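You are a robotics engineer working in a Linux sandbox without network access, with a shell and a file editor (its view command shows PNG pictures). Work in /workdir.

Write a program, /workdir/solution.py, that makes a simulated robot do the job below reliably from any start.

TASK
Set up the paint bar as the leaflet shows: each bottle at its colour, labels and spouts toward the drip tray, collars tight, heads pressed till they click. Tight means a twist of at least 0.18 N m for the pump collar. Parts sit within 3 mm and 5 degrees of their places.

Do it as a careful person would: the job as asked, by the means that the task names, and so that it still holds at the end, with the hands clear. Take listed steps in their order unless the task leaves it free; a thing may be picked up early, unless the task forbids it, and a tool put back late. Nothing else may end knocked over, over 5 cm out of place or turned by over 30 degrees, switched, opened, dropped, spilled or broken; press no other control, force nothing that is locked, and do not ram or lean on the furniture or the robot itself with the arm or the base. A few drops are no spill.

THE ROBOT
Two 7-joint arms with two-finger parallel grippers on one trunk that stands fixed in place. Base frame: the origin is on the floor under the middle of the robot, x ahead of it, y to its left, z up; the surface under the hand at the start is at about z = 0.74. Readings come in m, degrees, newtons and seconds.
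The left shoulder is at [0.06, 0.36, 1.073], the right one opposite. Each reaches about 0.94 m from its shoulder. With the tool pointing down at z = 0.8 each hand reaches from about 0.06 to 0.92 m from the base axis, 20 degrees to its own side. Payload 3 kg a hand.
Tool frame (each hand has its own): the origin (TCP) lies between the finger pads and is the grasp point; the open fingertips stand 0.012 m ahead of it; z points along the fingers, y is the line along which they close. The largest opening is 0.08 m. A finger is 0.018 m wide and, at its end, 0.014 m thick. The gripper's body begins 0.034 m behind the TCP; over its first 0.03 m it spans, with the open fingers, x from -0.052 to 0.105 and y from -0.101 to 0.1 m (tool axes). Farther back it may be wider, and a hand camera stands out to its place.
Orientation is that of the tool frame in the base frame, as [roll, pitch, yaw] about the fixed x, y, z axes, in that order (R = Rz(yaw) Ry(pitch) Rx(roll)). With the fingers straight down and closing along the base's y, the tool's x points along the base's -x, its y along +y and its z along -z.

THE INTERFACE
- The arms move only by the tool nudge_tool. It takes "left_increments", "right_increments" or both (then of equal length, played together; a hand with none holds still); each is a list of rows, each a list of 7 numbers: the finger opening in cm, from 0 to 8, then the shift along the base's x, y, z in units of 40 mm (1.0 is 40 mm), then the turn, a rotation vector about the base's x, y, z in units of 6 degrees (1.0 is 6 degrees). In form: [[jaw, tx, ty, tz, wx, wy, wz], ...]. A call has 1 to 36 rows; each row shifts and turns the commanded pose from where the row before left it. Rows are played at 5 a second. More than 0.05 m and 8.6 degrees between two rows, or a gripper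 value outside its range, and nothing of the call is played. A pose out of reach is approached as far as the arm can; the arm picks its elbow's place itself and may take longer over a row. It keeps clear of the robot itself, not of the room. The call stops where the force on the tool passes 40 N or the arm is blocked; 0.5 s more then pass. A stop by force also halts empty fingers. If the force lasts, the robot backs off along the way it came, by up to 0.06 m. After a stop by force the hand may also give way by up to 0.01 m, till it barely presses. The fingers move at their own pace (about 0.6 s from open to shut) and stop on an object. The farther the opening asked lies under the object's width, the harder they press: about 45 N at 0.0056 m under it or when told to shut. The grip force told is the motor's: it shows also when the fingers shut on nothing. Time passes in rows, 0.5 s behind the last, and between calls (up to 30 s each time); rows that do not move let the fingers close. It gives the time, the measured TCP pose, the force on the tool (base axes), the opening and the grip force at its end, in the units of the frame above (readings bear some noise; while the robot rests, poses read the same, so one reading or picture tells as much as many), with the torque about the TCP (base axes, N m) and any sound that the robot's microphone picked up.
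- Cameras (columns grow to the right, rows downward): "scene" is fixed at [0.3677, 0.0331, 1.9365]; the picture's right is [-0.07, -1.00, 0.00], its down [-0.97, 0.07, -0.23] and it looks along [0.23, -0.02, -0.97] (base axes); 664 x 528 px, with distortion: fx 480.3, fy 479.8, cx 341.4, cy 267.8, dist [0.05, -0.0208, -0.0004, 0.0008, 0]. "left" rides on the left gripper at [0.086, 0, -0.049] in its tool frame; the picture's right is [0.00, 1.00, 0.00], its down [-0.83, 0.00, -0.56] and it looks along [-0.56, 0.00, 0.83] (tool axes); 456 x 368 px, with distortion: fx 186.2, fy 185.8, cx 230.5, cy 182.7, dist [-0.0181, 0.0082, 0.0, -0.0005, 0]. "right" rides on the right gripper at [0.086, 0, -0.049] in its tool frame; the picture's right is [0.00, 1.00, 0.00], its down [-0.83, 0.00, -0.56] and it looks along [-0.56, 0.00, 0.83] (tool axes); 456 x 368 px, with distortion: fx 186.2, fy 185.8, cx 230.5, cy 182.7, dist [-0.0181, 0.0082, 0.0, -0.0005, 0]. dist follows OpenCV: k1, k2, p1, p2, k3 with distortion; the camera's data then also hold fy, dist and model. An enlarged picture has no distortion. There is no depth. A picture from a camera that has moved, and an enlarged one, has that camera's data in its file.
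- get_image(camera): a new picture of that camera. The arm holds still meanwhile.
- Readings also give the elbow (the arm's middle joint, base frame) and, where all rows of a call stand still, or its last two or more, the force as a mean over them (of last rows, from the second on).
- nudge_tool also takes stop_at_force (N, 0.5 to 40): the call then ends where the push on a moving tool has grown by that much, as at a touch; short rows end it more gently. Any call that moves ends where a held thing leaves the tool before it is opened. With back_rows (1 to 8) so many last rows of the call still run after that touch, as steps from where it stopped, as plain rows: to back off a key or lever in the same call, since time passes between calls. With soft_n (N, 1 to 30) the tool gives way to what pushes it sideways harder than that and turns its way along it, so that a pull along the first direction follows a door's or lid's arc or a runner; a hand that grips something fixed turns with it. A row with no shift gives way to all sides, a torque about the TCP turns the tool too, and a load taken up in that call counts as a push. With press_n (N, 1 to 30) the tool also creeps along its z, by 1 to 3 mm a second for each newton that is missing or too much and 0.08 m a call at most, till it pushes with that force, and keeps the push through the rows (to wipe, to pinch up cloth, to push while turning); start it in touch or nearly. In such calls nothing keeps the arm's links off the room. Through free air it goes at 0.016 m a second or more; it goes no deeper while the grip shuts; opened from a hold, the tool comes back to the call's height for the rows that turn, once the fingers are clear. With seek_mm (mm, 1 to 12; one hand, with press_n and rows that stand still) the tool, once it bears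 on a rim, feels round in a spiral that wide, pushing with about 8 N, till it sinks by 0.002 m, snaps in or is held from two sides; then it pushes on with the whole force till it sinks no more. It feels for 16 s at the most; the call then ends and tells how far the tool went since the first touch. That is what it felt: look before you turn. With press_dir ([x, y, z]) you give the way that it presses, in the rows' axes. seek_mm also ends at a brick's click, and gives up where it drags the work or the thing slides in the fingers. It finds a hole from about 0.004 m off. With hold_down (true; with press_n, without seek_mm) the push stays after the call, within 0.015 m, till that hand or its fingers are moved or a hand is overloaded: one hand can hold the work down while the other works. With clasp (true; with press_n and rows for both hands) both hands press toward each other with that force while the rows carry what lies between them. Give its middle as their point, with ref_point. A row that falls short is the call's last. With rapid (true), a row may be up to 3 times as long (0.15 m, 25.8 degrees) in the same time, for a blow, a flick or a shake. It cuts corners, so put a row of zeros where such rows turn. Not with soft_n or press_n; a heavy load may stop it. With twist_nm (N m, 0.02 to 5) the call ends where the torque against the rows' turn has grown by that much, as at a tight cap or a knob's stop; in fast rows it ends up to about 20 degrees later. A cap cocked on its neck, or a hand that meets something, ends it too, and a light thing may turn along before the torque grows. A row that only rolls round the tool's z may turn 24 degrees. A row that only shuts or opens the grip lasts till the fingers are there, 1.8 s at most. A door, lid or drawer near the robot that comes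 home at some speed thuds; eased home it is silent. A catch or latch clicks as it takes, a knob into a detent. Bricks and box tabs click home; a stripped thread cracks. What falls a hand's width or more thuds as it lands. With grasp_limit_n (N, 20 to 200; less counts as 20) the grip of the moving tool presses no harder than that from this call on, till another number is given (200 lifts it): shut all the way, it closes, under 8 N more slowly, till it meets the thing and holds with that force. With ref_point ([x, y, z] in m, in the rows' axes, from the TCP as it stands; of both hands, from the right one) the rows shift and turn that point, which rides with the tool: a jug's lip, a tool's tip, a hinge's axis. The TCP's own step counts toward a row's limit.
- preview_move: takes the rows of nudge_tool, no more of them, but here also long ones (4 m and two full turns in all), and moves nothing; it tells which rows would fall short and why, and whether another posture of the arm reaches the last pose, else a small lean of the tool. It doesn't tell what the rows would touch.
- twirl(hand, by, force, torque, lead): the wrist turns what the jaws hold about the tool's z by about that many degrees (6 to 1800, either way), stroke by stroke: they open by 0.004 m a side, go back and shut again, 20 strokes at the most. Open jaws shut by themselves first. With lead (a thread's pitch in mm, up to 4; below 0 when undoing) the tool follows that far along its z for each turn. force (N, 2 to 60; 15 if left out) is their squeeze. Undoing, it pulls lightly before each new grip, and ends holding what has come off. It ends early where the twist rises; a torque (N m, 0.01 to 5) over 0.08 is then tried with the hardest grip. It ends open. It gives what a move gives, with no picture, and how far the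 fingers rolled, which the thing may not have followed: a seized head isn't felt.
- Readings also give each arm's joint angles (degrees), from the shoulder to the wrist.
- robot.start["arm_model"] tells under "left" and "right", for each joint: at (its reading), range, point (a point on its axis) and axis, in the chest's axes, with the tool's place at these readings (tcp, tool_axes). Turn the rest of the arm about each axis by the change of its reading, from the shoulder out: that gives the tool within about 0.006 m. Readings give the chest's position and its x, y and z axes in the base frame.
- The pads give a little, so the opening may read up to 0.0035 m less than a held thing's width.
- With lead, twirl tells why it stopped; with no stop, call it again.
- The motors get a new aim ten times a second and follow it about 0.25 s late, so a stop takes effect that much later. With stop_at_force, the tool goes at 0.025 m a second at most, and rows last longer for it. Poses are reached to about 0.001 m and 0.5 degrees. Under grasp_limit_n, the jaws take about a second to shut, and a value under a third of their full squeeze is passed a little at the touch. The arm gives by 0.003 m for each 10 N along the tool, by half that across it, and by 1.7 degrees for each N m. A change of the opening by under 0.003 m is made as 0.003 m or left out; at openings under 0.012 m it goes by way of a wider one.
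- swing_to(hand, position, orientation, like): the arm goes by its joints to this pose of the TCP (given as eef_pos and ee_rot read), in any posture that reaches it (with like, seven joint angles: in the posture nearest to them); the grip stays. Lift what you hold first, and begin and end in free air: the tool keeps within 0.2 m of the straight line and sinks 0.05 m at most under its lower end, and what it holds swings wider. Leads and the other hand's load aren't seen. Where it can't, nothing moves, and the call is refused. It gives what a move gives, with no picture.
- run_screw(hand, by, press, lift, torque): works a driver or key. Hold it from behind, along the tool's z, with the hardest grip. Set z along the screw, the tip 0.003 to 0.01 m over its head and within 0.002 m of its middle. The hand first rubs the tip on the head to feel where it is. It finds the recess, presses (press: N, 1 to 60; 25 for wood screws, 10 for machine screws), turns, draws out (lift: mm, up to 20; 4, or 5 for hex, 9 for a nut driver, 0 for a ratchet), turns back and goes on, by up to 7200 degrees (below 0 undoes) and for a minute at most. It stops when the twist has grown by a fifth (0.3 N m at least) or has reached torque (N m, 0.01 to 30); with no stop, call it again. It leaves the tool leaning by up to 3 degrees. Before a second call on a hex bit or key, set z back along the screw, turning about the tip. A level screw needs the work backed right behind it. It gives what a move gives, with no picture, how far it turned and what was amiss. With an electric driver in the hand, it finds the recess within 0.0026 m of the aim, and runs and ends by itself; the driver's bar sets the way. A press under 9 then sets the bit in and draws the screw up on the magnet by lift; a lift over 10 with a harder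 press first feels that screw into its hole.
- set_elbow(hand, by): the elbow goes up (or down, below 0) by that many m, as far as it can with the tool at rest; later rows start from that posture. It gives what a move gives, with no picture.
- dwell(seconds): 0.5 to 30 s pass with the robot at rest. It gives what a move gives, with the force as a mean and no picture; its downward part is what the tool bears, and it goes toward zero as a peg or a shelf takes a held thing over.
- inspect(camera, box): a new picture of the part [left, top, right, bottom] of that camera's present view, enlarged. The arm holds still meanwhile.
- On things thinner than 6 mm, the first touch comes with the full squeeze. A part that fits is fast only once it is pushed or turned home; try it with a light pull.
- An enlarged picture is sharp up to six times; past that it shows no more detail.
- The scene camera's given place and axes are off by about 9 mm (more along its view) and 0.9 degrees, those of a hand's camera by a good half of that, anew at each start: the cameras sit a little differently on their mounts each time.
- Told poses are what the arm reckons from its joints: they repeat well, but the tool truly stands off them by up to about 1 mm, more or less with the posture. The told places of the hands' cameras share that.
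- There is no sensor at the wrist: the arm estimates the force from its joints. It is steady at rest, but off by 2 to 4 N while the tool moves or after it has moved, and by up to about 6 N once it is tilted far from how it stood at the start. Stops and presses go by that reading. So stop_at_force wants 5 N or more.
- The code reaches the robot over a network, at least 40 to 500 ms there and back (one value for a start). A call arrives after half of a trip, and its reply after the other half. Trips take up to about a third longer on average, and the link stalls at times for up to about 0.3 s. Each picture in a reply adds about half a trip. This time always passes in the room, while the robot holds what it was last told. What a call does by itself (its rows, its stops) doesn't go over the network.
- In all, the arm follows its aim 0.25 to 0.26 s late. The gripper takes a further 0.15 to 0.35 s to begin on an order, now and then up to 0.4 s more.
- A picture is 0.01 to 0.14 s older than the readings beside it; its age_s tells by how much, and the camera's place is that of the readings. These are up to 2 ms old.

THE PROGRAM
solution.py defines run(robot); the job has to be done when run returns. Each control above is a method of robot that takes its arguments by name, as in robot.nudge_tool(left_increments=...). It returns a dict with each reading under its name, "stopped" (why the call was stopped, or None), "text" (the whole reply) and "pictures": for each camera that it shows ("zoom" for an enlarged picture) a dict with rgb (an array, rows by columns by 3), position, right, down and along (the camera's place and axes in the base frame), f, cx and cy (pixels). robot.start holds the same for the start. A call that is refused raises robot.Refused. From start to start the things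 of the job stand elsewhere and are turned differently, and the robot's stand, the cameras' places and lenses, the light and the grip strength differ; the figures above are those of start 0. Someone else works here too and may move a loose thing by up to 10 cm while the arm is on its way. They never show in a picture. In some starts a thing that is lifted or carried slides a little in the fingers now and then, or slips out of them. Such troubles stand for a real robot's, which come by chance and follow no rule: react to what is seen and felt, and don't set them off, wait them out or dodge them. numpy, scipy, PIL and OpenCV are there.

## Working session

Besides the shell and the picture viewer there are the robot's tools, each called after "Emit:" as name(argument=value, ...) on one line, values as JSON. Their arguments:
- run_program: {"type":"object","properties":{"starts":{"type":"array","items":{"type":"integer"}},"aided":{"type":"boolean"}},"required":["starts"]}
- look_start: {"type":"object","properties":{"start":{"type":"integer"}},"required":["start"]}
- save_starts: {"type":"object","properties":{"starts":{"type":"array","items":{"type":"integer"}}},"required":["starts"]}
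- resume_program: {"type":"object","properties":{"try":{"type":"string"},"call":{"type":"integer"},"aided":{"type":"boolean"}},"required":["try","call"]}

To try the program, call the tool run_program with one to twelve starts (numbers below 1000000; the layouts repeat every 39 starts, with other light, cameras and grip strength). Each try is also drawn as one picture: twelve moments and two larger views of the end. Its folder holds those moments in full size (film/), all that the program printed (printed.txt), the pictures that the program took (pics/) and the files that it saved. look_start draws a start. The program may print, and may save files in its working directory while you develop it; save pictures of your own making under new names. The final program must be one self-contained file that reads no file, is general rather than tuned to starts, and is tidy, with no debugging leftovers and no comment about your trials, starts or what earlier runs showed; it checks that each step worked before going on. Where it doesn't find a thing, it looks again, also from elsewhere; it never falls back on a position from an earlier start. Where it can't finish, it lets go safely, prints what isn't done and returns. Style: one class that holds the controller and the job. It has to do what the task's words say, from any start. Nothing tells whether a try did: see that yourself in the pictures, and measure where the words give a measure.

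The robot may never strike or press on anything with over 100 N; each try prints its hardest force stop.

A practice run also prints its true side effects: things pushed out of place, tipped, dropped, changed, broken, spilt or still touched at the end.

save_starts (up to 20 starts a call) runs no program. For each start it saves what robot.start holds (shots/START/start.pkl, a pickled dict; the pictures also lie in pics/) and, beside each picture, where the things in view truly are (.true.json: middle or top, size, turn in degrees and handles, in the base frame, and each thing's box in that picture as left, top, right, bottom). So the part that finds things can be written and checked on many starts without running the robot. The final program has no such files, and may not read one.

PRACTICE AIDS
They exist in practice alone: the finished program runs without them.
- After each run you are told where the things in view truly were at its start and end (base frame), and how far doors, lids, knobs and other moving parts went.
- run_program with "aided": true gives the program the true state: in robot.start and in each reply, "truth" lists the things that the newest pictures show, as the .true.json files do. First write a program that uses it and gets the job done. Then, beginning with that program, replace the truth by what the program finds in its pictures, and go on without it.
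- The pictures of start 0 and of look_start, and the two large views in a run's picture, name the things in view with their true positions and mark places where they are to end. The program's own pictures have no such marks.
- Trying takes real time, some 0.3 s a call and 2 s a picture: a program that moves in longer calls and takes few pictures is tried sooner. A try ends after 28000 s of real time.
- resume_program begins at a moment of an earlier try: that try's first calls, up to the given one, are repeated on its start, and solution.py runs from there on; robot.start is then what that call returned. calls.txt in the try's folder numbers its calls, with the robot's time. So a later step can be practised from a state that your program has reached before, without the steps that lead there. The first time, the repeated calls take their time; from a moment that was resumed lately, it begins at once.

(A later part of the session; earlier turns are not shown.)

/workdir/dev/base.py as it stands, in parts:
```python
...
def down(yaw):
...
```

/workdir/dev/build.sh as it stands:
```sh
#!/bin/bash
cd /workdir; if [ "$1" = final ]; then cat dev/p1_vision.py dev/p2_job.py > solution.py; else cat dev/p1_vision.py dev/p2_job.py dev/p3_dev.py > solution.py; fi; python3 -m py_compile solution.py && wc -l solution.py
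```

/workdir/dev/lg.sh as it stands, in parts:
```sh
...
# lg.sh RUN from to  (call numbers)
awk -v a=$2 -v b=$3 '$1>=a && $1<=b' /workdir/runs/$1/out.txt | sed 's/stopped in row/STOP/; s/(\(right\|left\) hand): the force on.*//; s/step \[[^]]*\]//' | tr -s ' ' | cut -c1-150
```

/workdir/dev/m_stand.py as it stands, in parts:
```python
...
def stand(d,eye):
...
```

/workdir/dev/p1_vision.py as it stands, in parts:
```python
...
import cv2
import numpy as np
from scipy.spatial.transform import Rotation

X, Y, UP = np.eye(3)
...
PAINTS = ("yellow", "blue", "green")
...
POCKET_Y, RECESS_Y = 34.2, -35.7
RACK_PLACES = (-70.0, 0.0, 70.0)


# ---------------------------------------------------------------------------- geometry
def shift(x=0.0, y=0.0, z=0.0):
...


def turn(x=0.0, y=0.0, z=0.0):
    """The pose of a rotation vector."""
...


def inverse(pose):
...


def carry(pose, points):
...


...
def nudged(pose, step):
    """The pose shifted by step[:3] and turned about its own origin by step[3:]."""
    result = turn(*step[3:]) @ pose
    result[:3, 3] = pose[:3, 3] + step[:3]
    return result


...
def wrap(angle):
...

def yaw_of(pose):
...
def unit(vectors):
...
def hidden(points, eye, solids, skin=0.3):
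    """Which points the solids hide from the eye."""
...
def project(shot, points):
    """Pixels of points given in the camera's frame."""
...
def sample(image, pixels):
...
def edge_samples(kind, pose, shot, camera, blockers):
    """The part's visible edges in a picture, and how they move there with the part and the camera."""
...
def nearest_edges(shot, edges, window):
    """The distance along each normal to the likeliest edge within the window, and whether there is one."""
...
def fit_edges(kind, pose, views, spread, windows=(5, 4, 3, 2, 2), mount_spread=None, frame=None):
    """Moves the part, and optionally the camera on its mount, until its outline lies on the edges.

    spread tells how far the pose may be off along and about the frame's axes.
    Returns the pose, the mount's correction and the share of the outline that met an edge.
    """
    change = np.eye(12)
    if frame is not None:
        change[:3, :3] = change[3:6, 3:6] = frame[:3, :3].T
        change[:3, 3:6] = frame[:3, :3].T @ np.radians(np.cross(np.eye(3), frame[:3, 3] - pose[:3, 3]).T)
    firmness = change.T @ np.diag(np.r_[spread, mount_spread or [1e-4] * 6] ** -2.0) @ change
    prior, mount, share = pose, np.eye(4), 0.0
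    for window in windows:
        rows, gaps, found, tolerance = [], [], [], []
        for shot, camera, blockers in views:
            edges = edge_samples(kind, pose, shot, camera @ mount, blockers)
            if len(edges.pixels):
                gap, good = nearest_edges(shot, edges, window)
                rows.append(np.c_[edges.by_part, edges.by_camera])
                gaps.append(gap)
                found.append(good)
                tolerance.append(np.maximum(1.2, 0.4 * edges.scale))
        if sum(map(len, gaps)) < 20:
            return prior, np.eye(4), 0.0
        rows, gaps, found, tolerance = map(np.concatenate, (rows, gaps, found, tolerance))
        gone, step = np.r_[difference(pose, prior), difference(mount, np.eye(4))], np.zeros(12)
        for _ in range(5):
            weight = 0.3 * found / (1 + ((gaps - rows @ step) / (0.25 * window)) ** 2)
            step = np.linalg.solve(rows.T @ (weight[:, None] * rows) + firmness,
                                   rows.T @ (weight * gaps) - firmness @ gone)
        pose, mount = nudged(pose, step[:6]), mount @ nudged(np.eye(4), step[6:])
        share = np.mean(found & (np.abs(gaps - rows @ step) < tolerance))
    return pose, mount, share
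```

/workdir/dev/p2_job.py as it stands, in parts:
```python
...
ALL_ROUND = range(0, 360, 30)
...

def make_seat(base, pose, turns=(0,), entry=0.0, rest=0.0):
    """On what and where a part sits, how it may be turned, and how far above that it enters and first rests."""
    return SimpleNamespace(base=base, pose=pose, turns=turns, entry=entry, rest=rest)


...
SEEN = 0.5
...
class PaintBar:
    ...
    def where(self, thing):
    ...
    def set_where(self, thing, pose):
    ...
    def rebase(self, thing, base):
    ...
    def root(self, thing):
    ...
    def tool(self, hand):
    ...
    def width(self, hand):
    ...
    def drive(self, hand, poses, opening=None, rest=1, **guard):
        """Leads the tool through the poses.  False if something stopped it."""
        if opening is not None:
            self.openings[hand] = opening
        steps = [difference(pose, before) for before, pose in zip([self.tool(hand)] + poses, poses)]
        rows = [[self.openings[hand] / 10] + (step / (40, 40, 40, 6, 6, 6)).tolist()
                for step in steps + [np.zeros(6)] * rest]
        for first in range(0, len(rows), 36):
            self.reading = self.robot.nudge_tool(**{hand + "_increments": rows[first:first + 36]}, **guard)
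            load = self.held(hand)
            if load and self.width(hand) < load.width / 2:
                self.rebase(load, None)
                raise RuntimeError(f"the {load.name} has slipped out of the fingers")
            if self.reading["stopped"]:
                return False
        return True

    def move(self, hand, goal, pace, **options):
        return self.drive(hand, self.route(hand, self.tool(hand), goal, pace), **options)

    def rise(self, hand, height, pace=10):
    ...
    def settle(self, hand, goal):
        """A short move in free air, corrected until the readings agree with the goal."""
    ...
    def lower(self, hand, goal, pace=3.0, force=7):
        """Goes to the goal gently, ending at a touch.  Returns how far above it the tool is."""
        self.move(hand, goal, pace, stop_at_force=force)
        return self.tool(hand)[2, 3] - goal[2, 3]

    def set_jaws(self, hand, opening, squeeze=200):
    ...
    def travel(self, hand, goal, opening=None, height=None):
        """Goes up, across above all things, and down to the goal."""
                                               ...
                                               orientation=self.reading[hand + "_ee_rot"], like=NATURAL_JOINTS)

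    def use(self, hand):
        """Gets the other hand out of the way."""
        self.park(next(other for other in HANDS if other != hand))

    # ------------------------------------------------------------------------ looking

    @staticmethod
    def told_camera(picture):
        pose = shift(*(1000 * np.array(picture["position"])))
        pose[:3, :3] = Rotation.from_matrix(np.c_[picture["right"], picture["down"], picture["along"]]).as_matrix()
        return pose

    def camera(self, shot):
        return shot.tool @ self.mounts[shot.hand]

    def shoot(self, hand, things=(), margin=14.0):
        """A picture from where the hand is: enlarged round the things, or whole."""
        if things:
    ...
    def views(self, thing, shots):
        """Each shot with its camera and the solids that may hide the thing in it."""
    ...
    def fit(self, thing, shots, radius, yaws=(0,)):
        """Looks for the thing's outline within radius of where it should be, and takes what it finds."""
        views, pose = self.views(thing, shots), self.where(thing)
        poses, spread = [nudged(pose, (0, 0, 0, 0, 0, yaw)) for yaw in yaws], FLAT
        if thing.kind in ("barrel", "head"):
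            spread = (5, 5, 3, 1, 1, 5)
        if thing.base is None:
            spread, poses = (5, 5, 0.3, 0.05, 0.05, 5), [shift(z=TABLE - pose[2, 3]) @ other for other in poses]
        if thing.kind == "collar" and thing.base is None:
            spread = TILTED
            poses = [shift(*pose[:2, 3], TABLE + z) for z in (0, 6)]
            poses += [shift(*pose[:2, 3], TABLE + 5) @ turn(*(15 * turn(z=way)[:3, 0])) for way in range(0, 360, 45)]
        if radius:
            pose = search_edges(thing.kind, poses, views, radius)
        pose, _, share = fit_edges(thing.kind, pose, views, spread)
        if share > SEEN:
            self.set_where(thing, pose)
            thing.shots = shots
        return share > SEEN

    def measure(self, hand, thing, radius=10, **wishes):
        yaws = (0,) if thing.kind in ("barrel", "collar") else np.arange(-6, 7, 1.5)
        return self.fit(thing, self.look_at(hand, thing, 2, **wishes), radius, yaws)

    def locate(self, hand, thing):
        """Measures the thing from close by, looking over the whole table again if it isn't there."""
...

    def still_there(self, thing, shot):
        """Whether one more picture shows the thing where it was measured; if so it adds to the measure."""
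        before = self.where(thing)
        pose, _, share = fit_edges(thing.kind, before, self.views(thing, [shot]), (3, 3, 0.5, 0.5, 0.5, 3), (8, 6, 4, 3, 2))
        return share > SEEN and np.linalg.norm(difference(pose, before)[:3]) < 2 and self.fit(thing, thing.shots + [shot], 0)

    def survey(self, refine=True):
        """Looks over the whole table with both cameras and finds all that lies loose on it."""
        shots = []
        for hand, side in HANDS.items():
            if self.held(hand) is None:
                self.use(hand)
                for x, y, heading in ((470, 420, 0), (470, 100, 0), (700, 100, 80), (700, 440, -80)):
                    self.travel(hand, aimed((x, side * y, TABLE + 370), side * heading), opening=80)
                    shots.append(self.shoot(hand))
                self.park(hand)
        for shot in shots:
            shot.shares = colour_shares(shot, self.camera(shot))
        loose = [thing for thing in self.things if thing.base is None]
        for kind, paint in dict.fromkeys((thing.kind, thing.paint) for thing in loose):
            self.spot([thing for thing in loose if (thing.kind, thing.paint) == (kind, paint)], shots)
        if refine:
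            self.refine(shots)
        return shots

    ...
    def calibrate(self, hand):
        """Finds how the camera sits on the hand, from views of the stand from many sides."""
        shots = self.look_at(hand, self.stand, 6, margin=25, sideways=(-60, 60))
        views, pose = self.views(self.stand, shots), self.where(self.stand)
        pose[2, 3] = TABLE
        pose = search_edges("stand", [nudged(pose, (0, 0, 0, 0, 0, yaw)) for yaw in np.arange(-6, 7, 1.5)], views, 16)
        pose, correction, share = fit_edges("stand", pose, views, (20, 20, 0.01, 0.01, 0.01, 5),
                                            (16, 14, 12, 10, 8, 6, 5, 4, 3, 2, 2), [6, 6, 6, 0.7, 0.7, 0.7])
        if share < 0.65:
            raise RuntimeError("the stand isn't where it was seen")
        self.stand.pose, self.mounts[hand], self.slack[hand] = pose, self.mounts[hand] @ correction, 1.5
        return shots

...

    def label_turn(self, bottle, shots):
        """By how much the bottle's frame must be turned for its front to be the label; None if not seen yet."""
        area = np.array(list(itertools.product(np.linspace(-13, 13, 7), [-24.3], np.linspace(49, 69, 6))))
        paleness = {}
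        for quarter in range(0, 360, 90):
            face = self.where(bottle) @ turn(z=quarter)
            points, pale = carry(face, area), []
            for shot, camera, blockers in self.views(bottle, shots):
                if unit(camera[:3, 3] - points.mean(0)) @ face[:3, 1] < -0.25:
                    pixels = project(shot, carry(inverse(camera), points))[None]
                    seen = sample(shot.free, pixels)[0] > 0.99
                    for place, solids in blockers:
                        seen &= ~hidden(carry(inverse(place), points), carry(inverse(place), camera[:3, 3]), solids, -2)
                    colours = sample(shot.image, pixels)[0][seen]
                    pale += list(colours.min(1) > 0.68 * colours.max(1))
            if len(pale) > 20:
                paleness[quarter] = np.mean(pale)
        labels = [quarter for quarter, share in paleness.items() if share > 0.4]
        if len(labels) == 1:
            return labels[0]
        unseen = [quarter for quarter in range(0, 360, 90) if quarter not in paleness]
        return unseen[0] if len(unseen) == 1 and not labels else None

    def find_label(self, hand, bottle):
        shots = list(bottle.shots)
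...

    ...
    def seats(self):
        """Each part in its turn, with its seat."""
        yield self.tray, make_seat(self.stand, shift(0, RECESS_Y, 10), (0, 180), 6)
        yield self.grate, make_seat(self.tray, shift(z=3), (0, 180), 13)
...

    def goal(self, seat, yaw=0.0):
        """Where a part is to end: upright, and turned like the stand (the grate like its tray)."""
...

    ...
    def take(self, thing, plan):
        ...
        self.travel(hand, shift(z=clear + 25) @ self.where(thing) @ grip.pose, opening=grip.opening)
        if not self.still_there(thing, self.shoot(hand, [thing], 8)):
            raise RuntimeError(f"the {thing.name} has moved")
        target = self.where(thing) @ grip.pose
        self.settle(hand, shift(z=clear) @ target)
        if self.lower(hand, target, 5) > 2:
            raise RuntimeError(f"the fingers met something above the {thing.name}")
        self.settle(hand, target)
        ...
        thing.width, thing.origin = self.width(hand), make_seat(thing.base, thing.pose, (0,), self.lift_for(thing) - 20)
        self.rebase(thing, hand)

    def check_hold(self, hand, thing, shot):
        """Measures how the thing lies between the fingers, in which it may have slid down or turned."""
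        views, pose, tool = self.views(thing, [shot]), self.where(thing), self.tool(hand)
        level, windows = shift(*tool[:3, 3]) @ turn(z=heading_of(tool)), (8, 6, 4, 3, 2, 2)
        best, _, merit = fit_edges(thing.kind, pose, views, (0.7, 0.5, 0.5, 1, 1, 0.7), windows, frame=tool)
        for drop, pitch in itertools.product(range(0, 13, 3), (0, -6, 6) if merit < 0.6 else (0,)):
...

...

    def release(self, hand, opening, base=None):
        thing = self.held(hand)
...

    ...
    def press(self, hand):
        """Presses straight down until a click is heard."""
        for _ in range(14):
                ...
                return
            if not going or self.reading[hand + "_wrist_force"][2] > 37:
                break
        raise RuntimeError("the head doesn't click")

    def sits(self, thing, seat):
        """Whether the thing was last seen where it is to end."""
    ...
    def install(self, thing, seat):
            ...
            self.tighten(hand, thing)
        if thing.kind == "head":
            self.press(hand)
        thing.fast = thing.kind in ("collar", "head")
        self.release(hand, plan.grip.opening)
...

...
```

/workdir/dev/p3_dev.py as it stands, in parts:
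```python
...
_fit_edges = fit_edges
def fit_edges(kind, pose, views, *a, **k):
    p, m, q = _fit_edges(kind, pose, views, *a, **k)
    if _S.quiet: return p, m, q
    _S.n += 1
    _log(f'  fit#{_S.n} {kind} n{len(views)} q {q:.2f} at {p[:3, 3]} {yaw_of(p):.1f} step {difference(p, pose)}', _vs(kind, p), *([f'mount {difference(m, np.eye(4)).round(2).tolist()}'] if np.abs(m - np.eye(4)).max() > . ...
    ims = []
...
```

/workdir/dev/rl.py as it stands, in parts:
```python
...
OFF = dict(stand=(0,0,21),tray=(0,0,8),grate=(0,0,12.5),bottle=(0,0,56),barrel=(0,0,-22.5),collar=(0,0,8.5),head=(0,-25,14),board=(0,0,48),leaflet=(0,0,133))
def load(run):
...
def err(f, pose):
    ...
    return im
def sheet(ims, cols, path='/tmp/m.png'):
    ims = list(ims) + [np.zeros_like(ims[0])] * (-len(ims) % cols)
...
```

```bash
cd /workdir && ls start0/pics runs/018_start2 | head -30; python3 dev/sum.py 018 | cut -c1-170 | head -90
```

```text
runs/018_start2:
calls.txt
film
film.png
fit001.jpg
fit002.jpg
fit003.jpg
fit004.jpg
fit005.jpg
fit006.jpg
fit007.jpg
fit008.jpg
fit009.jpg
fit010.jpg
fit011.jpg
fit012.jpg
fit013.jpg
fit014.jpg
fit015.jpg
fit016.jpg
fit017.jpg
fit018.jpg
fit019.jpg
fit020.jpg
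fit021.jpg
fit022.jpg
fit023.jpg
fit024.jpg
fit025.jpg
fit026.jpg
== 018_start0 915  1618  end; real 1393 cpu 53
  [install tray3] 125 224 hold moved [ -0.2 0.3 -13. 0.7 -0.4 -0.2]
  [install blue bottle6] 230 412 !! the label of the blue bottle can't be made out
  [install green bottle7] 321 573 !! the green bottle doesn't go into its place
  [install head14] 819 1462 !! the head doesn't go into its place
  [install head14] 821 1469 hold moved [-5. -0.5 -1.3 -2.2 12.2 -0.8]
  [install head14] 827 1477 hold moved [-1.3 -0.2 -0.7 -0.5 2.8 0.4]
  [install head14] 849 1503 !! the head doesn't go into its place
  [install head14] 850 1505 . right 17 [ 751. -305.1 939.9] F [-1.9, 0.1, -0.9] T [-0.21, -0.36, -0.19] w 0.0 stopped in row 6 (right hand): the held thing left the tool
  [install head14] 850 1505 !! the head has slipped out of the fingers
  [install head14] 860 1522 survey
  [install head14] 881 1558 !! the stand is nowhere to be seen
  [install head14] 892 1578 survey
  [install head14] 915 1618 !! the stand is nowhere to be seen
== 018_start1 889  1720  end; real 1338 cpu 110
  [] 37 81 . joints [-9.3, 5.8, 48.3, 129.9, -6.1, 46.5, 82.9]
  [] 40 84 . joints [-13.6, 8.5, 48.5, 127.4, -8.4, 47.5, 40.5]
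  [] 46 92 . joints [-20.4, 7.0, 57.8, 130.0, -8.1, 46.6, -77.0]
  [] 49 96 . joints [-17.4, 16.2, 51.2, 120.7, -16.3, 50.4, -136.7]
  [install tray3] 121 240 hold moved [ 0.7 -0.6 -1.7 0.2 -0.9 0.3]
  [install barrel13] 385 740 . joints [-34.3, 9.0, 70.1, 130.3, -11.6, 47.2, 3.6]
  [install barrel13] 388 745 . joints [-51.3, 11.9, 88.6, 133.5, -16.6, 47.3, -91.1]
  [install collar8] 411 784 . right 20 [ 543.6 -233.8 943.5] F [0.0, 0.2, 0.7] T [-0.22, -0.06, 0.13] w 0.0188 stopped in row 9 (right hand): the held thing left the tool
  [install collar8] 411 784 !! the hand was stopped on its way
  [install collar8] 412 788 !! the collar has slipped out of the fingers
  [install collar9] 534 1016 hold moved [-0.3 -0.3 -0. 1.6 0. -0. ]
  [install collar10] 633 1208 . right 26 [ 528. -197.5 942.8] F [0.5, 1.5, 0.8] T [-0.04, -0.07, 0.01] w 0.0 stopped in row 20 (right hand): the held thing left the tool;
  [install collar10] 633 1208 !! the collar has slipped out of the fingers
  [install collar10] 644 1228 survey
  [install collar10] 673 1286 survey
  [install collar10] 689 1314 . joints [-20.9, -19.1, 48.6, 126.0, 15.6, 67.7, 19.9]
  [install collar10] 704 1347 !! the collar can't be found
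  [install collar10] 708 1356 survey
  [install collar10] 737 1414 survey
  [install collar10] 765 1472 !! the barrel can't be found
  [install collar10] 769 1479 survey
  [install collar10] 798 1537 survey
  [install collar10] 826 1595 !! the barrel can't be found
  [install collar10] 831 1604 survey
  [install collar10] 860 1661 survey
  [install collar10] 889 1720 !! the barrel can't be found
== 018_start2 837  1487  end; real 1354 cpu 56
  [install grate4] 149 264 survey
== 018_start3 185   324  end; real 280 cpu 27
  [install tray3] 110 202 !! the tray has moved
  [install tray3] 130 234 !! the fingers missed the tray
  [install tray3] 147 262 !! the fingers missed the tray
  [install tray3] 165 292 !! the fingers missed the tray
  [install tray3] 185 324 !! the fingers missed the tray
== 018_start4 889  1624  end; real 1419 cpu 45
  [install tray3] 130 250 hold moved [ 0.4 -0.3 -2.5 -1.3 -0.4 -0.2]
  [install head14] 709 1320 !! the head has moved
  [install head15] 799 1469 !! the head doesn't go into its place
== 018_start14 1075  2157  end; real 1934 cpu 57
  [] 37 90 . joints [-9.0, 16.1, 49.2, 120.2, -15.6, 50.3, 89.0]
  [] 40 94 . joints [-8.9, 17.5, 45.4, 117.7, -16.3, 50.8, 45.8]
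  [install tray3] 73 168 hold moved [ 0.4 0.6 -2.7 1.4 -0.6 -0. ]
  [install head14] 699 1472 !! the head doesn't go into its place
  [install head14] 771 1602 !! the head doesn't go into its place
  [install head14] 809 1676 hold moved [-0.7 -0.8 0.5 -1.1 2.1 1.4]
  [install head15] 872 1787 hold moved [-0.2 -0.7 2. -0.5 1. 0.8]
  [install head15] 898 1831 !! the head doesn't go into its place
  [install head15] 962 1951 !! the head doesn't go into its place
  [install head15] 991 2012 hold moved [-0.9 -1.1 0.5 -1.3 2.6 0.9]
  [install head15] 1017 2056 !! the head doesn't go into its place
  [install head15] 1045 2109 !! the head doesn't go into its place
  [install head15] 1075 2157 !! the head doesn't go into its place
```

View /workdir/start0/pics/000_scene.png

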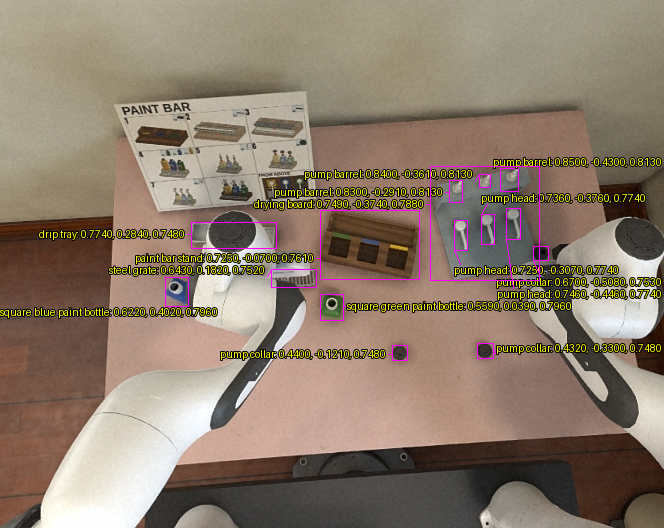

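```bash
cd /workdir && cat > /tmp/t1.py <<'EOF'
exec(open('/workdir/dev/rl.py').read())
from scipy.linalg import eigh
def agree(kind,pose,views):
    U,I=[],[]
    for shot,cam,bl in views:
        e=edge_samples(kind,pose,shot,cam,bl)
        if len(e.pixels):
            g,ok=nearest_edges(shot,e,2); I.append(ok&(abs(g)<np.maximum(1.2,.4*e.scale))); U.append(unit(e.by_part[:,:3])[:,:2])
    if not U: return 0,0,0
    U=np.vstack(U); I=np.concatenate(I)
    return I.mean(), eigh(U[I].T@U[I], U.T@U+2*np.eye(2))[0][0], len(I)
import collections
R=collections.defaultdict(list)
for run in ['018_start%d'%s for s in (0,1,2,3,4,14)]:
    F,shot,shots=load(run)
    for n,f in F.items():
        if f['kind']=='leaflet' or f['args'][0][0][0]<.02 or len(f['args'][0])>2: continue
        e=err(f,f['result']); a=agree(f['kind'],f['result'],f['V']())
        good=np.linalg.norm(e[:2])<4
        R[f['kind'],min(len(f['views']),8),good].append((a[0],a[1],a[2],run[4:],n))
for k in sorted(R):
    v=np.array([r[:3] for r in R[k]],float)
    print(k,len(v),'share',np.round(100*np.percentile(v[:,0],[0,10,50,100])),'least',np.round(100*np.percentile(v[:,1],[0,10,50,100])),'n',np.percentile(v[:,2],[0,50]), (min if k[2] else max)(R[k],key=lambda r:r[1])[3:])
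EOF
python3 /tmp/t1.py
```

```text
('barrel', 1, np.True_) 68 share [  0.   0.  71. 100.] least [-0.  0. 14. 89.] n [ 8.  29.5] ('start14', 160)
('barrel', 2, np.False_) 9 share [6. 6. 7. 9.] least [2. 2. 3. 5.] n [169. 170.] ('start1', 122)
('barrel', 2, np.True_) 95 share [ 62.  84.  92. 100.] least [53. 78. 87. 96.] n [100. 104.] ('start0', 135)
('barrel', 3, np.True_) 36 share [77. 81. 92. 98.] least [68. 74. 86. 95.] n [129.  253.5] ('start4', 59)
('barrel', 4, np.True_) 1 share [81. 81. 81. 81.] least [77. 77. 77. 77.] n [335. 335.] ('start14', 106)
('board', 1, np.True_) 21 share [ 84.  89.  97. 100.] least [33. 37. 41. 54.] n [20. 36.] ('start14', 125)
('board', 2, np.True_) 1 share [67. 67. 67. 67.] least [61. 61. 61. 61.] n [230. 230.] ('start14', 231)
('board', 3, np.True_) 1 share [71. 71. 71. 71.] least [64. 64. 64. 64.] n [261. 261.] ('start14', 234)
('board', 4, np.True_) 1 share [71. 71. 71. 71.] least [67. 67. 67. 67.] n [297. 297.] ('start14', 237)
('board', 5, np.True_) 1 share [72. 72. 72. 72.] least [68. 68. 68. 68.] n [329. 329.] ('start14', 240)
('board', 6, np.True_) 1 share [73. 73. 73. 73.] least [67. 67. 67. 67.] n [360. 360.] ('start14', 243)
('board', 7, np.True_) 1 share [76. 76. 76. 76.] least [67. 67. 67. 67.] n [395. 395.] ('start14', 246)
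('board', 8, np.True_) 30 share [77. 79. 81. 87.] least [68. 74. 81. 88.] n [431. 797.] ('start14', 249)
('bottle', 1, np.True_) 31 share [88. 91. 96. 99.] least [79. 81. 89. 94.] n [ 94. 138.] ('start2', 72)
('bottle', 2, np.True_) 47 share [71. 83. 90. 96.] least [58. 77. 86. 93.] n [218. 257.] ('start0', 68)
('bottle', 3, np.True_) 31 share [76. 82. 88. 95.] least [65. 76. 82. 93.] n [337. 422.] ('start0', 97)
('bottle', 8, np.True_) 21 share [72. 75. 81. 89.] least [69. 71. 80. 87.] n [460. 683.] ('start0', 8)
('collar', 1, np.True_) 16 share [ 93.  94.  96. 100.] least [78. 81. 84. 91.] n [73. 74.] ('start0', 117)
('collar', 2, np.False_) 1 share [0. 0. 0. 0.] least [0. 0. 0. 0.] n [93. 93.] ('start1', 105)
('collar', 2, np.True_) 32 share [26. 78. 88. 95.] least [17. 71. 81. 91.] n [109. 145.] ('start1', 109)
('collar', 3, np.True_) 16 share [77. 79. 86. 94.] least [70. 73. 81. 91.] n [217. 222.] ('start1', 87)
('grate', 1, np.True_) 5 share [ 93.  94.  96. 100.] least [79. 80. 89. 94.] n [107. 107.] ('start1', 26)
('grate', 2, np.False_) 1 share [42. 42. 42. 42.] least [32. 32. 32. 32.] n [216. 216.] ('start2', 28)
('grate', 2, np.True_) 10 share [82. 84. 95. 99.] least [79. 81. 89. 95.] n [216. 216.] ('start0', 31)
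('grate', 3, np.True_) 5 share [92. 94. 98. 98.] least [84. 87. 95. 96.] n [323. 323.] ('start1', 27)
('grate', 8, np.False_) 4 share [75. 76. 80. 81.] least [71. 71. 73. 76.] n [527.  614.5] ('start2', 7)
('grate', 8, np.True_) 3 share [68. 69. 74. 78.] least [61. 63. 72. 72.] n [447. 549.] ('start4', 7)
('head', 1, np.True_) 15 share [80. 81. 90. 94.] least [47. 51. 62. 74.] n [102. 105.] ('start14', 174)
('head', 2, np.False_) 2 share [26. 26. 28. 30.] least [20. 20. 21. 23.] n [207.  207.5] ('start0', 154)
('head', 2, np.True_) 22 share [79. 84. 92. 97.] least [68. 73. 85. 92.] n [207.  212.5] ('start4', 105)
('head', 3, np.True_) 14 share [80. 81. 86. 93.] least [67. 70. 81. 86.] n [314.  317.5] ('start4', 137)
('stand', 1, np.True_) 30 share [69. 73. 89. 96.] least [61. 65. 81. 92.] n [ 60.  137.5] ('start14', 16)
('stand', 2, np.True_) 36 share [78. 84. 89. 94.] least [71. 78. 84. 90.] n [283. 474.] ('start0', 50)
('stand', 3, np.True_) 25 share [81. 84. 87. 91.] least [77. 79. 84. 88.] n [420. 589.] ('start0', 73)
('stand', 4, np.True_) 1 share [86. 86. 86. 86.] least [81. 81. 81. 81.] n [786. 786.] ('start2', 25)
('stand', 8, np.False_) 8 share [15. 15. 19. 23.] least [ 5.  5.  7. 10.] n [203. 238.] ('start1', 137)
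('stand', 8, np.True_) 7 share [84. 85. 86. 91.] least [80. 81. 82. 91.] n [1469. 1858.] ('start4', 3)
('tray', 1, np.False_) 5 share [41. 45. 75. 80.] least [0. 0. 0. 0.] n [81. 81.] ('start3', 21)
('tray', 1, np.True_) 12 share [ 61.  67.  86. 100.] least [ 0. 47. 64. 87.] n [ 8. 42.] ('start14', 27)
('tray', 2, np.False_) 4 share [56. 57. 61. 66.] least [3. 3. 5. 8.] n [176. 176.] ('start3', 28)
('tray', 2, np.True_) 18 share [ 83.  92.  99. 100.] least [64. 65. 95. 96.] n [161. 176.] ('start14', 18)
('tray', 3, np.False_) 4 share [52. 54. 61. 65.] least [1. 2. 4. 6.] n [256.  256.5] ('start3', 30)
('tray', 3, np.True_) 10 share [ 85.  86.  92. 100.] least [67. 73. 86. 97.] n [198. 232.] ('start1', 30)
('tray', 8, np.False_) 3 share [64. 64. 66. 69.] least [60. 61. 61. 63.] n [602. 649.] ('start4', 6)
('tray', 8, np.True_) 3 share [66. 68. 72. 74.] least [61. 63. 71. 72.] n [557. 567.] ('start2', 6)
```

```bash
cd /workdir && for s in 0 1 2 3 4 14; do echo == $s; grep -E "(tray|grate) n8" runs/018_start$s/out.txt | sed 's/step \[[^]]*\]//' | tr -s ' ' | cut -c1-150; done
cat > /tmp/t2.py <<'EOF'
exec(open('/workdir/dev/rl.py').read())
for run in ['018_start%d'%s for s in (0,1,2,3,4,14)]:
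    F,shot,shots=load(run); last={}
    for c in sorted(shots):
        for t in shots[c]['truth']:
            if t['name'].startswith('pump'): continue
            p=np.array(t['centre'])*1000
            if t['name'] in last and np.linalg.norm(p-last[t['name']][0])>8 and abs(p[2]-last[t['name']][0][2])<2: print(run,t['name'],'between calls',last[t['name']][1],c,last[t['name']][0],p,last[t['name']][2],t['yaw'],'tool',shots[c]['tool'][:3,3])
            last[t['name']]=(p,c,t['yaw'])
EOF
python3 /tmp/t2.py
```

```text
== 0
 52 89 fit#6 tray n8 q 0.67 at [775.5 280. 739.9] 82.5 err [ 1.5 -4. -0.1] dyaw 0.5 tilt 0.0/0
 52 89 fit#7 grate n8 q 0.74 at [651.1 179.7 739.9] 92.0 err [ 8.1 -2.3 0.4] dyaw -0.0 tilt 0.0/0
== 1
 53 100 fit#6 tray n8 q 0.71 at [798.5 239.4 739.9] 91.1 err [-0.5 -3.6 -0.1] dyaw 0.1 tilt 0.0/0
 53 100 fit#7 grate n8 q 0.77 at [585. 362.3 740. ] 4.1 err [-1. 0.3 0.5] dyaw 0.1 tilt 0.0/0
== 2
 53 94 fit#6 tray n8 q 0.63 at [791.6 418.8 739.9] 87.3 err [-0.4 -3.2 -0.1] dyaw -0.7 tilt 0.0/0
 53 94 fit#7 grate n8 q 0.81 at [687.6 419.3 740. ] 100.6 err [-7.4 -4.7 0.5] dyaw -0.4 tilt 0.0/0
168 297 fit#32 grate n8 q 0.73 at [653.1 506.7 739.9] 102.7 err [-2.9 -4.3 0.4] dyaw 1.7 tilt 0.0/0
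== 3
 50 90 fit#6 tray n8 q 0.71 at [765.4 314.6 740. ] 71.9 err [-1.6 -3.4 0. ] dyaw -0.1 tilt 0.0/0
 50 90 fit#7 grate n8 q 0.71 at [624.3 510.7 740. ] 156.1 err [ 2.3 -3.3 0.5] dyaw -1.9 tilt 0.0/0
== 4
 52 100 fit#6 tray n8 q 0.69 at [758.7 327.9 739.9] 90.8 err [-3.3 -4.1 -0.1] dyaw 0.8 tilt 0.0/0
 52 100 fit#7 grate n8 q 0.67 at [567.4 75.3 739.8] 124.2 err [-0.6 0.3 0.3] dyaw -0.8 tilt 0.0/0
== 14
 53 112 fit#6 tray n8 q 0.61 at [799.8 325. 739.9] 89.6 err [-0.2 -5. -0.1] dyaw -0.4 tilt 0.0/0
 53 112 fit#7 grate n8 q 0.78 at [692.6 361. 740. ] 87.4 err [-7.4 -3. 0.5] dyaw -0.6 tilt 0.0/0
018_start0 paint bar stand between calls 58 74 [725. -70. 761.] [660. -81. 761.] 74.0 74.0 tool [ 640.5 -138.1  974. ]
018_start0 square green paint bottle between calls 298 300 [674. -52. 952.] [629. -84. 952.] 90.0 -151.0 tool [629.6 -84.4 999.6]
018_start0 square green paint bottle between calls 305 307 [673. -53. 952.] [628. -84. 953.] 89.0 -150.0 tool [ 628.8  -83.9 1000.3]
018_start0 square green paint bottle between calls 312 314 [673. -53. 952.] [629. -84. 953.] 90.0 -150.0 tool [ 629.7  -84.6 1000.3]
018_start0 square green paint bottle between calls 319 321 [674. -53. 953.] [628. -84. 952.] 90.0 -150.0 tool [628.2 -83.9 999.9]
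018_start2 paint bar stand between calls 60 73 [696.  85. 761.] [660.  61. 761.] 100.0 100.0 tool [692.6 106.  963.4]
018_start2 steel grate between calls 110 113 [695. 424. 752.] [656. 511. 752.] -79.0 -79.0 tool [767.7 423.5 799.4]
018_start3 paint bar stand between calls 57 72 [746.  56. 761.] [600.  80. 761.] 99.0 99.0 tool [636.9 130.4 963.3]
018_start3 drip tray between calls 108 110 [767. 318. 748.] [753. 258. 748.] -108.0 -108.0 tool [798.9 420.2 799.3]
018_start4 paint bar stand between calls 59 74 [743.  47. 761.] [440.  40. 761.] -85.0 -56.0 tool [415.6 -17.3 962.4]
018_start14 steel grate between calls 109 111 [513.  53. 910.] [491.  -6. 910.] -70.0 30.0 tool [523.2  12.7 920. ]
018_start14 steel grate between calls 116 118 [489.  10. 910.] [540. -23. 910.] 10.0 110.0 tool [527.3  11.8 919.8]
```

```bash
cd /workdir && cat > /tmp/t3.py <<'EOF'
exec(open('/workdir/dev/rl.py').read())
ims=[]
for run in ['018_start%d'%s for s in (0,1,2,4,14)]:
    F,shot,shots=load(run)
    for paint in PAINTS:
        rows={q:[] for q in range(0,360,90)}
        for c in sorted(shots):
            t=[t for t in shots[c]['truth'] if paint in t['name']]
            if not t or abs(t[0]['centre'][2]-.796)>.001 or shots[c]['f']<300: continue
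            t=t[0]; P=shift(*(np.array(t['centre'])*1000-(0,0,56)))@turn(z=t['yaw']); cam=shots[c]['camera']
            px=project(SimpleNamespace(**shots[c]),carry(inverse(cam),P[:3,3]+(0,0,60)))
            if np.abs(px-(228,184)).max()>90 or np.linalg.norm(cam[:3,3]-P[:3,3])>420: continue
            s=shot(c)
            for q in rows:
                face=P@turn(z=q); facing=-unit(cam[:3,3]-carry(face,(0,-24,60)))@face[:3,1]
                if facing>.2:
                    g=np.stack(np.meshgrid(np.arange(-24,24,1.),-24.2,np.arange(90,0,-1.),indexing='ij'),-1)[:,0].transpose(1,0,2)
                    im=sample(s.image,project(s,carry(inverse(cam)@face,g)))[...,::-1].astype(np.uint8).copy()
                    cv2.putText(im,f'{q} {facing:.1f}'.replace('0.','.'),(0,86),0,.33,(0,0,255),1); rows[q].append(im)
        L=[i for q in rows for i in rows[q][:3]][:8]; L+= [np.zeros((90,48,3),np.uint8)]*(8-len(L)); ims.append(np.hstack(L))
sheet(ims,3); im=cv2.imread('/tmp/m.png'); cv2.imwrite('/tmp/m.png',cv2.resize(im,None,fx=1.3,fy=1.3))
EOF
python3 /tmp/t3.py
```

```text
(no output)
```

View /tmp/m.png

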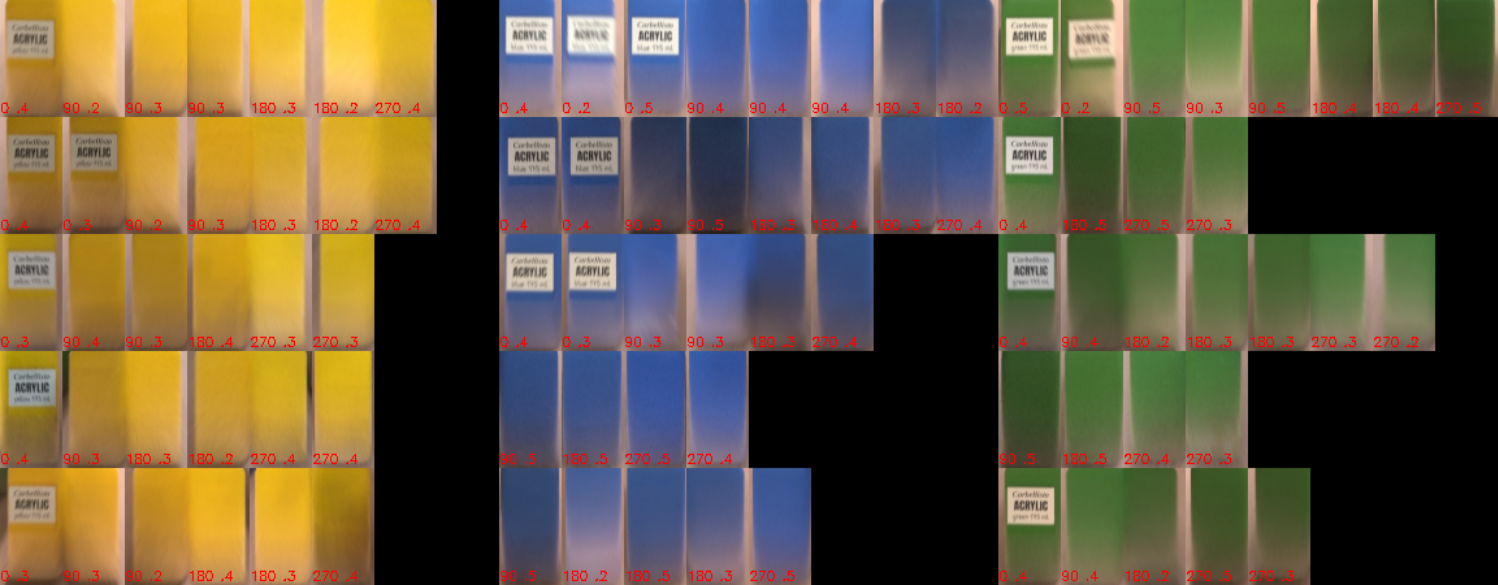

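```bash
cd /workdir && cat > /tmp/t3.py <<'EOF'
exec(open('/workdir/dev/rl.py').read())
R={True:[],False:[]}
for run in ['018_start%d'%s for s in (0,1,2,4,14)]:
    F,shot,shots=load(run)
    for n,f in F.items():
        if f['kind']!='bottle' or len(f['views'])!=2 or f['q']<.6: continue
        c=carry(f['result'],OFF['bottle']); t=min(f['truth'],key=lambda t:np.linalg.norm(np.array(t['centre'])*1000-c))
        V=f['V'](); bl=V[0][2]
        calls=[v[0].call for v in V]
        more=[k for k in sorted(shots) if calls[-1]<k<calls[-1]+26 and np.linalg.norm(carry(inverse(shots[k]['camera']),c))>170 and np.abs(project(SimpleNamespace(**shots[k]),carry(inverse(shots[k]['camera']),c))-(228,184)).max()<60 and any(np.linalg.norm(np.array(u['centre'])*1000-c)<4 for u in shots[k]['truth'] if u['name']==t['name'])]
        V+=[(shot(k),shots[k]['camera'],bl) for k in more]
        area=np.stack(np.meshgrid(np.arange(-12,13,3.),-24.3,np.arange(46,77,3.),indexing='ij'),-1)[:,0]
        for q in range(0,360,90):
            face=f['result']@turn(z=q); pts=carry(face,area)
            for s,cam,bl in V:
                facing=-unit(cam[:3,3]-pts.mean((0,1)))@face[:3,1]
                if facing>.2:
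                    px=project(s,carry(inverse(cam),pts)); seen=sample(s.free,px)>.99
                    for place,sol in bl: seen&=~hidden(carry(inverse(place),pts.reshape(-1,3)),carry(inverse(place),cam[:3,3]),sol,-2).reshape(seen.shape)
                    v=np.log(sample(s.image,px)+12); d=np.abs(np.diff(v,2,axis=1)).max(2); ok=seen[:,2:]&seen[:,1:-1]&seen[:,:-2]
                    if ok.sum()>30: R[abs(wrap(yaw_of(face)-t['yaw']))<45].append((np.median(d[ok]),facing,ok.sum(),run[9:],n))
for k in R:
    v=sorted(R[k]); print(k,len(v)); print([(round(float(a[0]),3),round(float(a[1]),2),int(a[2]),a[3],a[4]) for a in (v[:8] if k else v[-8:])], np.median([a[0] for a in v]))
EOF
python3 /tmp/t3.py
```

```text
True 35
[(0.191, 0.2, 81, '0', 68), (0.232, 0.23, 81, '0', 41), (0.233, 0.39, 81, '2', 58), (0.249, 0.31, 81, '2', 52), (0.262, 0.37, 81, '0', 33), (0.289, 0.39, 81, '0', 49), (0.299, 0.39, 81, '0', 39), (0.336, 0.39, 81, '2', 50)] 0.3630767
False 106
[(0.076, 0.22, 81, '14', 57), (0.079, 0.37, 81, '4', 39), (0.08, 0.39, 81, '14', 56), (0.083, 0.23, 81, '4', 64), (0.088, 0.41, 81, '2', 50), (0.088, 0.38, 81, '4', 55), (0.093, 0.39, 81, '1', 55), (0.132, 0.38, 81, '1', 39)] 0.03153205
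```

```bash
cd /workdir && sed -i 's|v=np.log(sample(s.image,px)+12); d=np.abs(np.diff(v,2,axis=1)).max(2);|v=np.log(sample(s.image,px).min(2)+60); d=np.abs(np.diff(v,2,axis=1));|; s|np.median(d\[ok\])|np.mean(d[ok])|' /tmp/t3.py && python3 /tmp/t3.py
```

```text
True 35
[(0.168, 0.2, 81, '0', 68), (0.196, 0.23, 81, '0', 41), (0.205, 0.39, 81, '2', 58), (0.214, 0.37, 81, '0', 33), (0.23, 0.31, 81, '2', 52), (0.244, 0.39, 81, '0', 49), (0.252, 0.31, 81, '14', 34), (0.267, 0.39, 81, '0', 39)] 0.32138622
False 106
[(0.029, 0.37, 81, '4', 47), (0.03, 0.48, 81, '1', 41), (0.032, 0.39, 81, '1', 55), (0.032, 0.38, 81, '4', 55), (0.033, 0.38, 81, '1', 39), (0.034, 0.22, 81, '4', 72), (0.036, 0.37, 81, '4', 39), (0.036, 0.23, 81, '4', 64)] 0.017680233
```

```bash
cd /workdir && cp dev/p1_vision.py /tmp/p1_v018.py && cp dev/p2_job.py /tmp/p2_v018.py && python3 - <<'EOF'
import re
p='dev/p1_vision.py'; s=open(p).read()
s=s.replace('''import numpy as np
from scipy.spatial''','''import numpy as np
from scipy.linalg import eigh
from scipy.spatial''')
s=s.replace('''    Returns the pose, the mount's correction and the share of the outline that met an edge.
''','''    Returns the pose, the mount's correction, the share of the outline that met an edge, and that
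    share in the level direction where it is weakest (UNSURE where no edge tells).
''')
s=s.replace('''    prior, mount, share = pose, np.eye(4), 0.0
''','''    prior, mount = pose, np.eye(4)
''')
s=s.replace('''            return prior, np.eye(4), 0.0
''','''            return SimpleNamespace(pose=prior, mount=np.eye(4), share=0.0, weakest=UNSURE)
''')
s=s.replace('''        share = np.mean(found & (np.abs(gaps - rows @ step) < tolerance))
    return pose, mount, share''','''    met, ways, doubt = found & (np.abs(gaps - rows @ step) < tolerance), unit(rows[:, :3])[:, :2], 6 * np.eye(2)
    weakest = eigh(ways[met].T @ ways[met] + UNSURE * doubt, ways.T @ ways + doubt, eigvals_only=True)[0]
    return SimpleNamespace(pose=pose, mount=mount, share=met.mean(), weakest=weakest)''')
s=s.replace('''RACK_PLACES = (-70.0, 0.0, 70.0)
''','''RACK_PLACES = (-70.0, 0.0, 70.0)
UNSURE = 0.35
''')
open(p,'w').write(s)

p='dev/p2_job.py'; s=open(p).read()
def rep(a,b):
    global s
    assert s.count(a)==1,(s.count(a),a)
    s=s.replace(a,b)
rep('''def make_seat(base, pose, turns=(0,), entry=0.0, rest=0.0):
    """On what and where a part sits, how it may be turned, and how far above that it enters and first rests."""
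    return SimpleNamespace(base=base, pose=pose, turns=turns, entry=entry, rest=rest)''',
'''def make_seat(base, pose, turns=(0,), entry=8.0, rest=0.0, leeway=5.0):
    """On what and where a part sits and how it may be turned; how far above that it enters and first
    rests, and how much higher a touch may come before it means that the part is caught."""
    return SimpleNamespace(base=base, pose=pose, turns=turns, entry=entry, rest=rest, leeway=leeway)''')
rep('''            if load and self.width(hand) < load.width / 2:
                self.rebase(load, None)''','''            if load and (self.width(hand) < load.width / 2 or "left the tool" in (self.reading["stopped"] or "")):
                self.rebase(load, None)''')
rep('''        """Goes to the goal gently, ending at a touch.  Returns how far above it the tool is."""
        self.move(hand, goal, pace, stop_at_force=force)
        return self.tool(hand)[2, 3] - goal[2, 3]
''','''        """Goes to the goal gently.  True if it ended at a touch."""
        return not self.move(hand, goal, pace, stop_at_force=force)
''')
rep('''            spread = (5, 5, 3, 1, 1, 5)
''','''            spread = (5, 5, 0.3 if thing.base is self.board else 2, 1, 1, 5)
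''')
rep('''        pose, _, share = fit_edges(thing.kind, pose, views, spread)
        if share > SEEN:
            self.set_where(thing, pose)
            thing.shots = shots
        return share > SEEN
''','''        found = fit_edges(thing.kind, pose, views, spread)
        if found.share < SEEN or found.weakest < UNSURE + 0.05:
            return False
        self.set_where(thing, found.pose)
        thing.shots = shots
        return True
''')
rep("def measure(self, hand, thing, radius=10, **wishes):","def measure(self, hand, thing, radius=12, **wishes):")
a=s.index('    def still_there('); b=s.index('    def survey(')
s=s[:a]+'''    def still_there(self, hand, thing):
        """Takes one more picture of the thing.  False if that shows it gone; else it adds to the measure."""
        shot, before = self.shoot(hand, [thing], 8), self.where(thing)
        for windows in ((3, 2), (8, 6, 4, 3, 2)):
            found = fit_edges(thing.kind, before, self.views(thing, [shot]), (1, 1, 0.3, 0.3, 0.3, 1), windows)
            if found.share > SEEN and found.weakest > UNSURE - 0.05:
                self.fit(thing, thing.shots + [shot], 0)
                return True
        return found.share == 0 and found.weakest == UNSURE

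'''+s[b:]
rep('''        loose = [thing for thing in self.things if thing.base is None]
        for kind, paint in''','''        loose = [thing for thing in self.things if thing.base is None
                 and (thing.pose is None or thing.kind == "collar" or not self.fit(thing, shots, 8))]
        for kind, paint in''')
rep('''        pose, correction, share = fit_edges("stand", pose, views, (20, 20, 0.01, 0.01, 0.01, 5),
                                            (16, 14, 12, 10, 8, 6, 5, 4, 3, 2, 2), [6, 6, 6, 0.7, 0.7, 0.7])
        if share < 0.65:
            raise RuntimeError("the stand isn't where it was seen")
        self.stand.pose, self.mounts[hand], self.slack[hand] = pose, self.mounts[hand] @ correction, 1.5
''','''        found = fit_edges("stand", pose, views, (20, 20, 0.01, 0.01, 0.01, 5),
                          (16, 14, 12, 10, 8, 6, 5, 4, 3, 2, 2), [6, 6, 6, 0.7, 0.7, 0.7])
        if found.weakest < 0.6:
            raise RuntimeError("the stand isn't where it was seen")
        self.stand.pose, self.mounts[hand], self.slack[hand] = found.pose, self.mounts[hand] @ found.mount, 1.5
''')
a=s.index('    def label_turn('); b=s.index('    def find_label(')
s=s[:a]+'''    def label_turn(self, bottle, shots):
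        """By how much the bottle's frame must be turned for its front to be the label; None if not seen yet.

        The label is told by its print: the other faces are smooth.
        """
        area = np.array(list(itertools.product(range(-12, 13, 3), [-24.3], range(46, 77, 3))))
        details = {}
        for quarter, (shot, camera, blockers) in itertools.product(range(0, 360, 90), self.views(bottle, shots)):
            face = self.where(bottle) @ turn(z=quarter)
            points, eye = carry(face, area), camera[:3, 3]
            pixels = project(shot, carry(inverse(camera), points))[None]
            seen = sample(shot.free, pixels)[0] > 0.99
            for place, solids in blockers:
                seen &= ~hidden(carry(inverse(place), points), carry(inverse(place), eye), solids, -2)
            whiteness = np.where(seen, np.log(sample(shot.image, pixels)[0].min(1) + 60), np.nan)
            bends = np.abs(np.diff(whiteness.reshape(9, -1), 2))
            if unit(eye - points.mean(0)) @ face[:3, 1] < -0.2 and np.isfinite(bends).sum() > 30:
                details.setdefault(quarter, []).append(np.nanmean(bends))
        labels = [quarter for quarter, values in details.items() if np.median(values) > 0.085]
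        labels = labels or [quarter for quarter in range(0, 360, 90) if quarter not in details]
        return labels[0] if len(labels) == 1 else None

'''+s[b:]
a=s.index('        yield self.tray, make_seat'); b=s.index('    def goal(')
s=s[:a]+'''        yield self.tray, make_seat(self.stand, shift(0, RECESS_Y, 10), (0, 180), 6, leeway=4)
        yield self.grate, make_seat(self.tray, shift(z=3), (0, 180), 13, leeway=7)
        for bottle in self.bottles:
            yield bottle, make_seat(self.stand, shift(self.pockets[bottle.paint], POCKET_Y, 12), (0,), 30, leeway=15)
        for bottle, barrel in zip(self.bottles, self.barrels):
            yield barrel, make_seat(bottle, shift(z=112), ALL_ROUND, 85, leeway=15)
        for barrel, collar in zip(self.barrels, self.collars):
            yield collar, make_seat(barrel, shift(z=-12), ALL_ROUND, 52, 7.5)
        for barrel, head in zip(self.barrels, self.heads):
            yield head, make_seat(barrel, shift(z=26), (0,), 14, 10.5)

'''+s[b:]
rep('''    @staticmethod
    def lift_for(thing):
        return 100 if thing.kind == "barrel" else 30
''','''    @staticmethod
    def lift_for(thing):
        return 105 if thing.kind == "barrel" else 36
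''')
rep('''        if not self.still_there(thing, self.shoot(hand, [thing], 8)):
''','''        if not self.still_there(hand, thing):
''')
rep('''        if self.lower(hand, target, 5) > 2:
''','''        if self.lower(hand, target, 5) and self.tool(hand)[2, 3] > target[2, 3] + 2:
''')
rep('''        self.rebase(thing, hand)

    def check_hold''','''        self.rebase(thing, hand)
        thing.as_taken = thing.pose

    def check_hold''')
a=s.index('        best, _, merit = fit_edges('); b=s.index('    def release(')
s=s[:a]+'''        best = fit_edges(thing.kind, pose, views, (0.7, 0.5, 0.5, 1, 1, 0.7), windows, frame=tool)
        for drop, pitch in itertools.product(range(0, 13, 3), (0, -6, 6) if best.share < 0.6 else (0,)):
            guess = shift(z=-drop) @ level @ turn(y=pitch) @ inverse(level) @ pose
            found = fit_edges(thing.kind, guess, views, (0.7, 0.5, 2, 1, 3, 0.7), windows, frame=level)
            found.share -= 0.04 + (drop + abs(pitch)) / 60
            best = max(best, found, key=lambda found: found.share)
        if best.share < 0.35:
            raise RuntimeError(f"the {thing.name} has shifted in the fingers")
        self.set_where(thing, best.pose)

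    def put(self, thing, seat, hand, yaw=0.0):
        """Carries the thing over its seat, looks at both, and lowers it until it rests."""
        def tool_for(height):
            return shift(z=height) @ self.goal(seat, yaw) @ inverse(thing.pose)

        for attempt in range(4):
            if attempt and seat.base:
                self.locate(hand, self.root(seat.base))
                self.locate(hand, seat.base)
            self.travel(hand, tool_for(seat.entry + 20))
            self.check_hold(hand, thing, self.shoot(hand, [thing], 12))
            if seat.base and not self.still_there(hand, self.root(seat.base)):
                continue
            if seat.base and seat.base.base:
                self.still_there(hand, seat.base)
            self.settle(hand, tool_for(seat.entry + 4))
            slid = max(0, (self.tool(hand) @ thing.as_taken - self.where(thing))[2, 3])
            touched = self.lower(hand, tool_for(seat.rest + 3)) or self.lower(hand, tool_for(seat.rest - 5 - slid), 1.5)
            if touched and self.tool(hand)[2, 3] - tool_for(seat.rest)[2, 3] < seat.leeway:
                if thing.kind != "head" or seat.base is self.board or self.press(hand):
                    return
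            self.move(hand, tool_for(seat.entry + 20), 8)
        raise RuntimeError(f"the {thing.name} doesn't go into its place")

'''+s[b:]
rep('''        """Presses straight down until a click is heard."""''','''        """Presses straight down.  True once a click is heard."""''')
rep('''                return
            if not going or self.reading[hand + "_wrist_force"][2] > 37:
                break
        raise RuntimeError("the head doesn't click")
''','''                return True
            if not going or self.reading[hand + "_wrist_force"][2] > 37:
                break
        return False
''')
rep('''        if thing.kind == "head":
            self.press(hand)
''','')
open(p,'w').write(s)

p='dev/p3_dev.py'; s=open(p).read()
rep('''    p, m, q = _fit_edges(kind, pose, views, *a, **k)
    if _S.quiet: return p, m, q
''','''    res = _fit_edges(kind, pose, views, *a, **k); p, m, q = res.pose, res.mount, res.share
    if _S.quiet: return res
''')
rep("q {q:.2f} at","q {q:.2f}/{res.weakest:.2f} at")
rep('''    return p, m, q
def _short''','''    return res
def _short''')
open(p,'w').write(s)
EOF
dev/build.sh
```

```text
1355 solution.py
```

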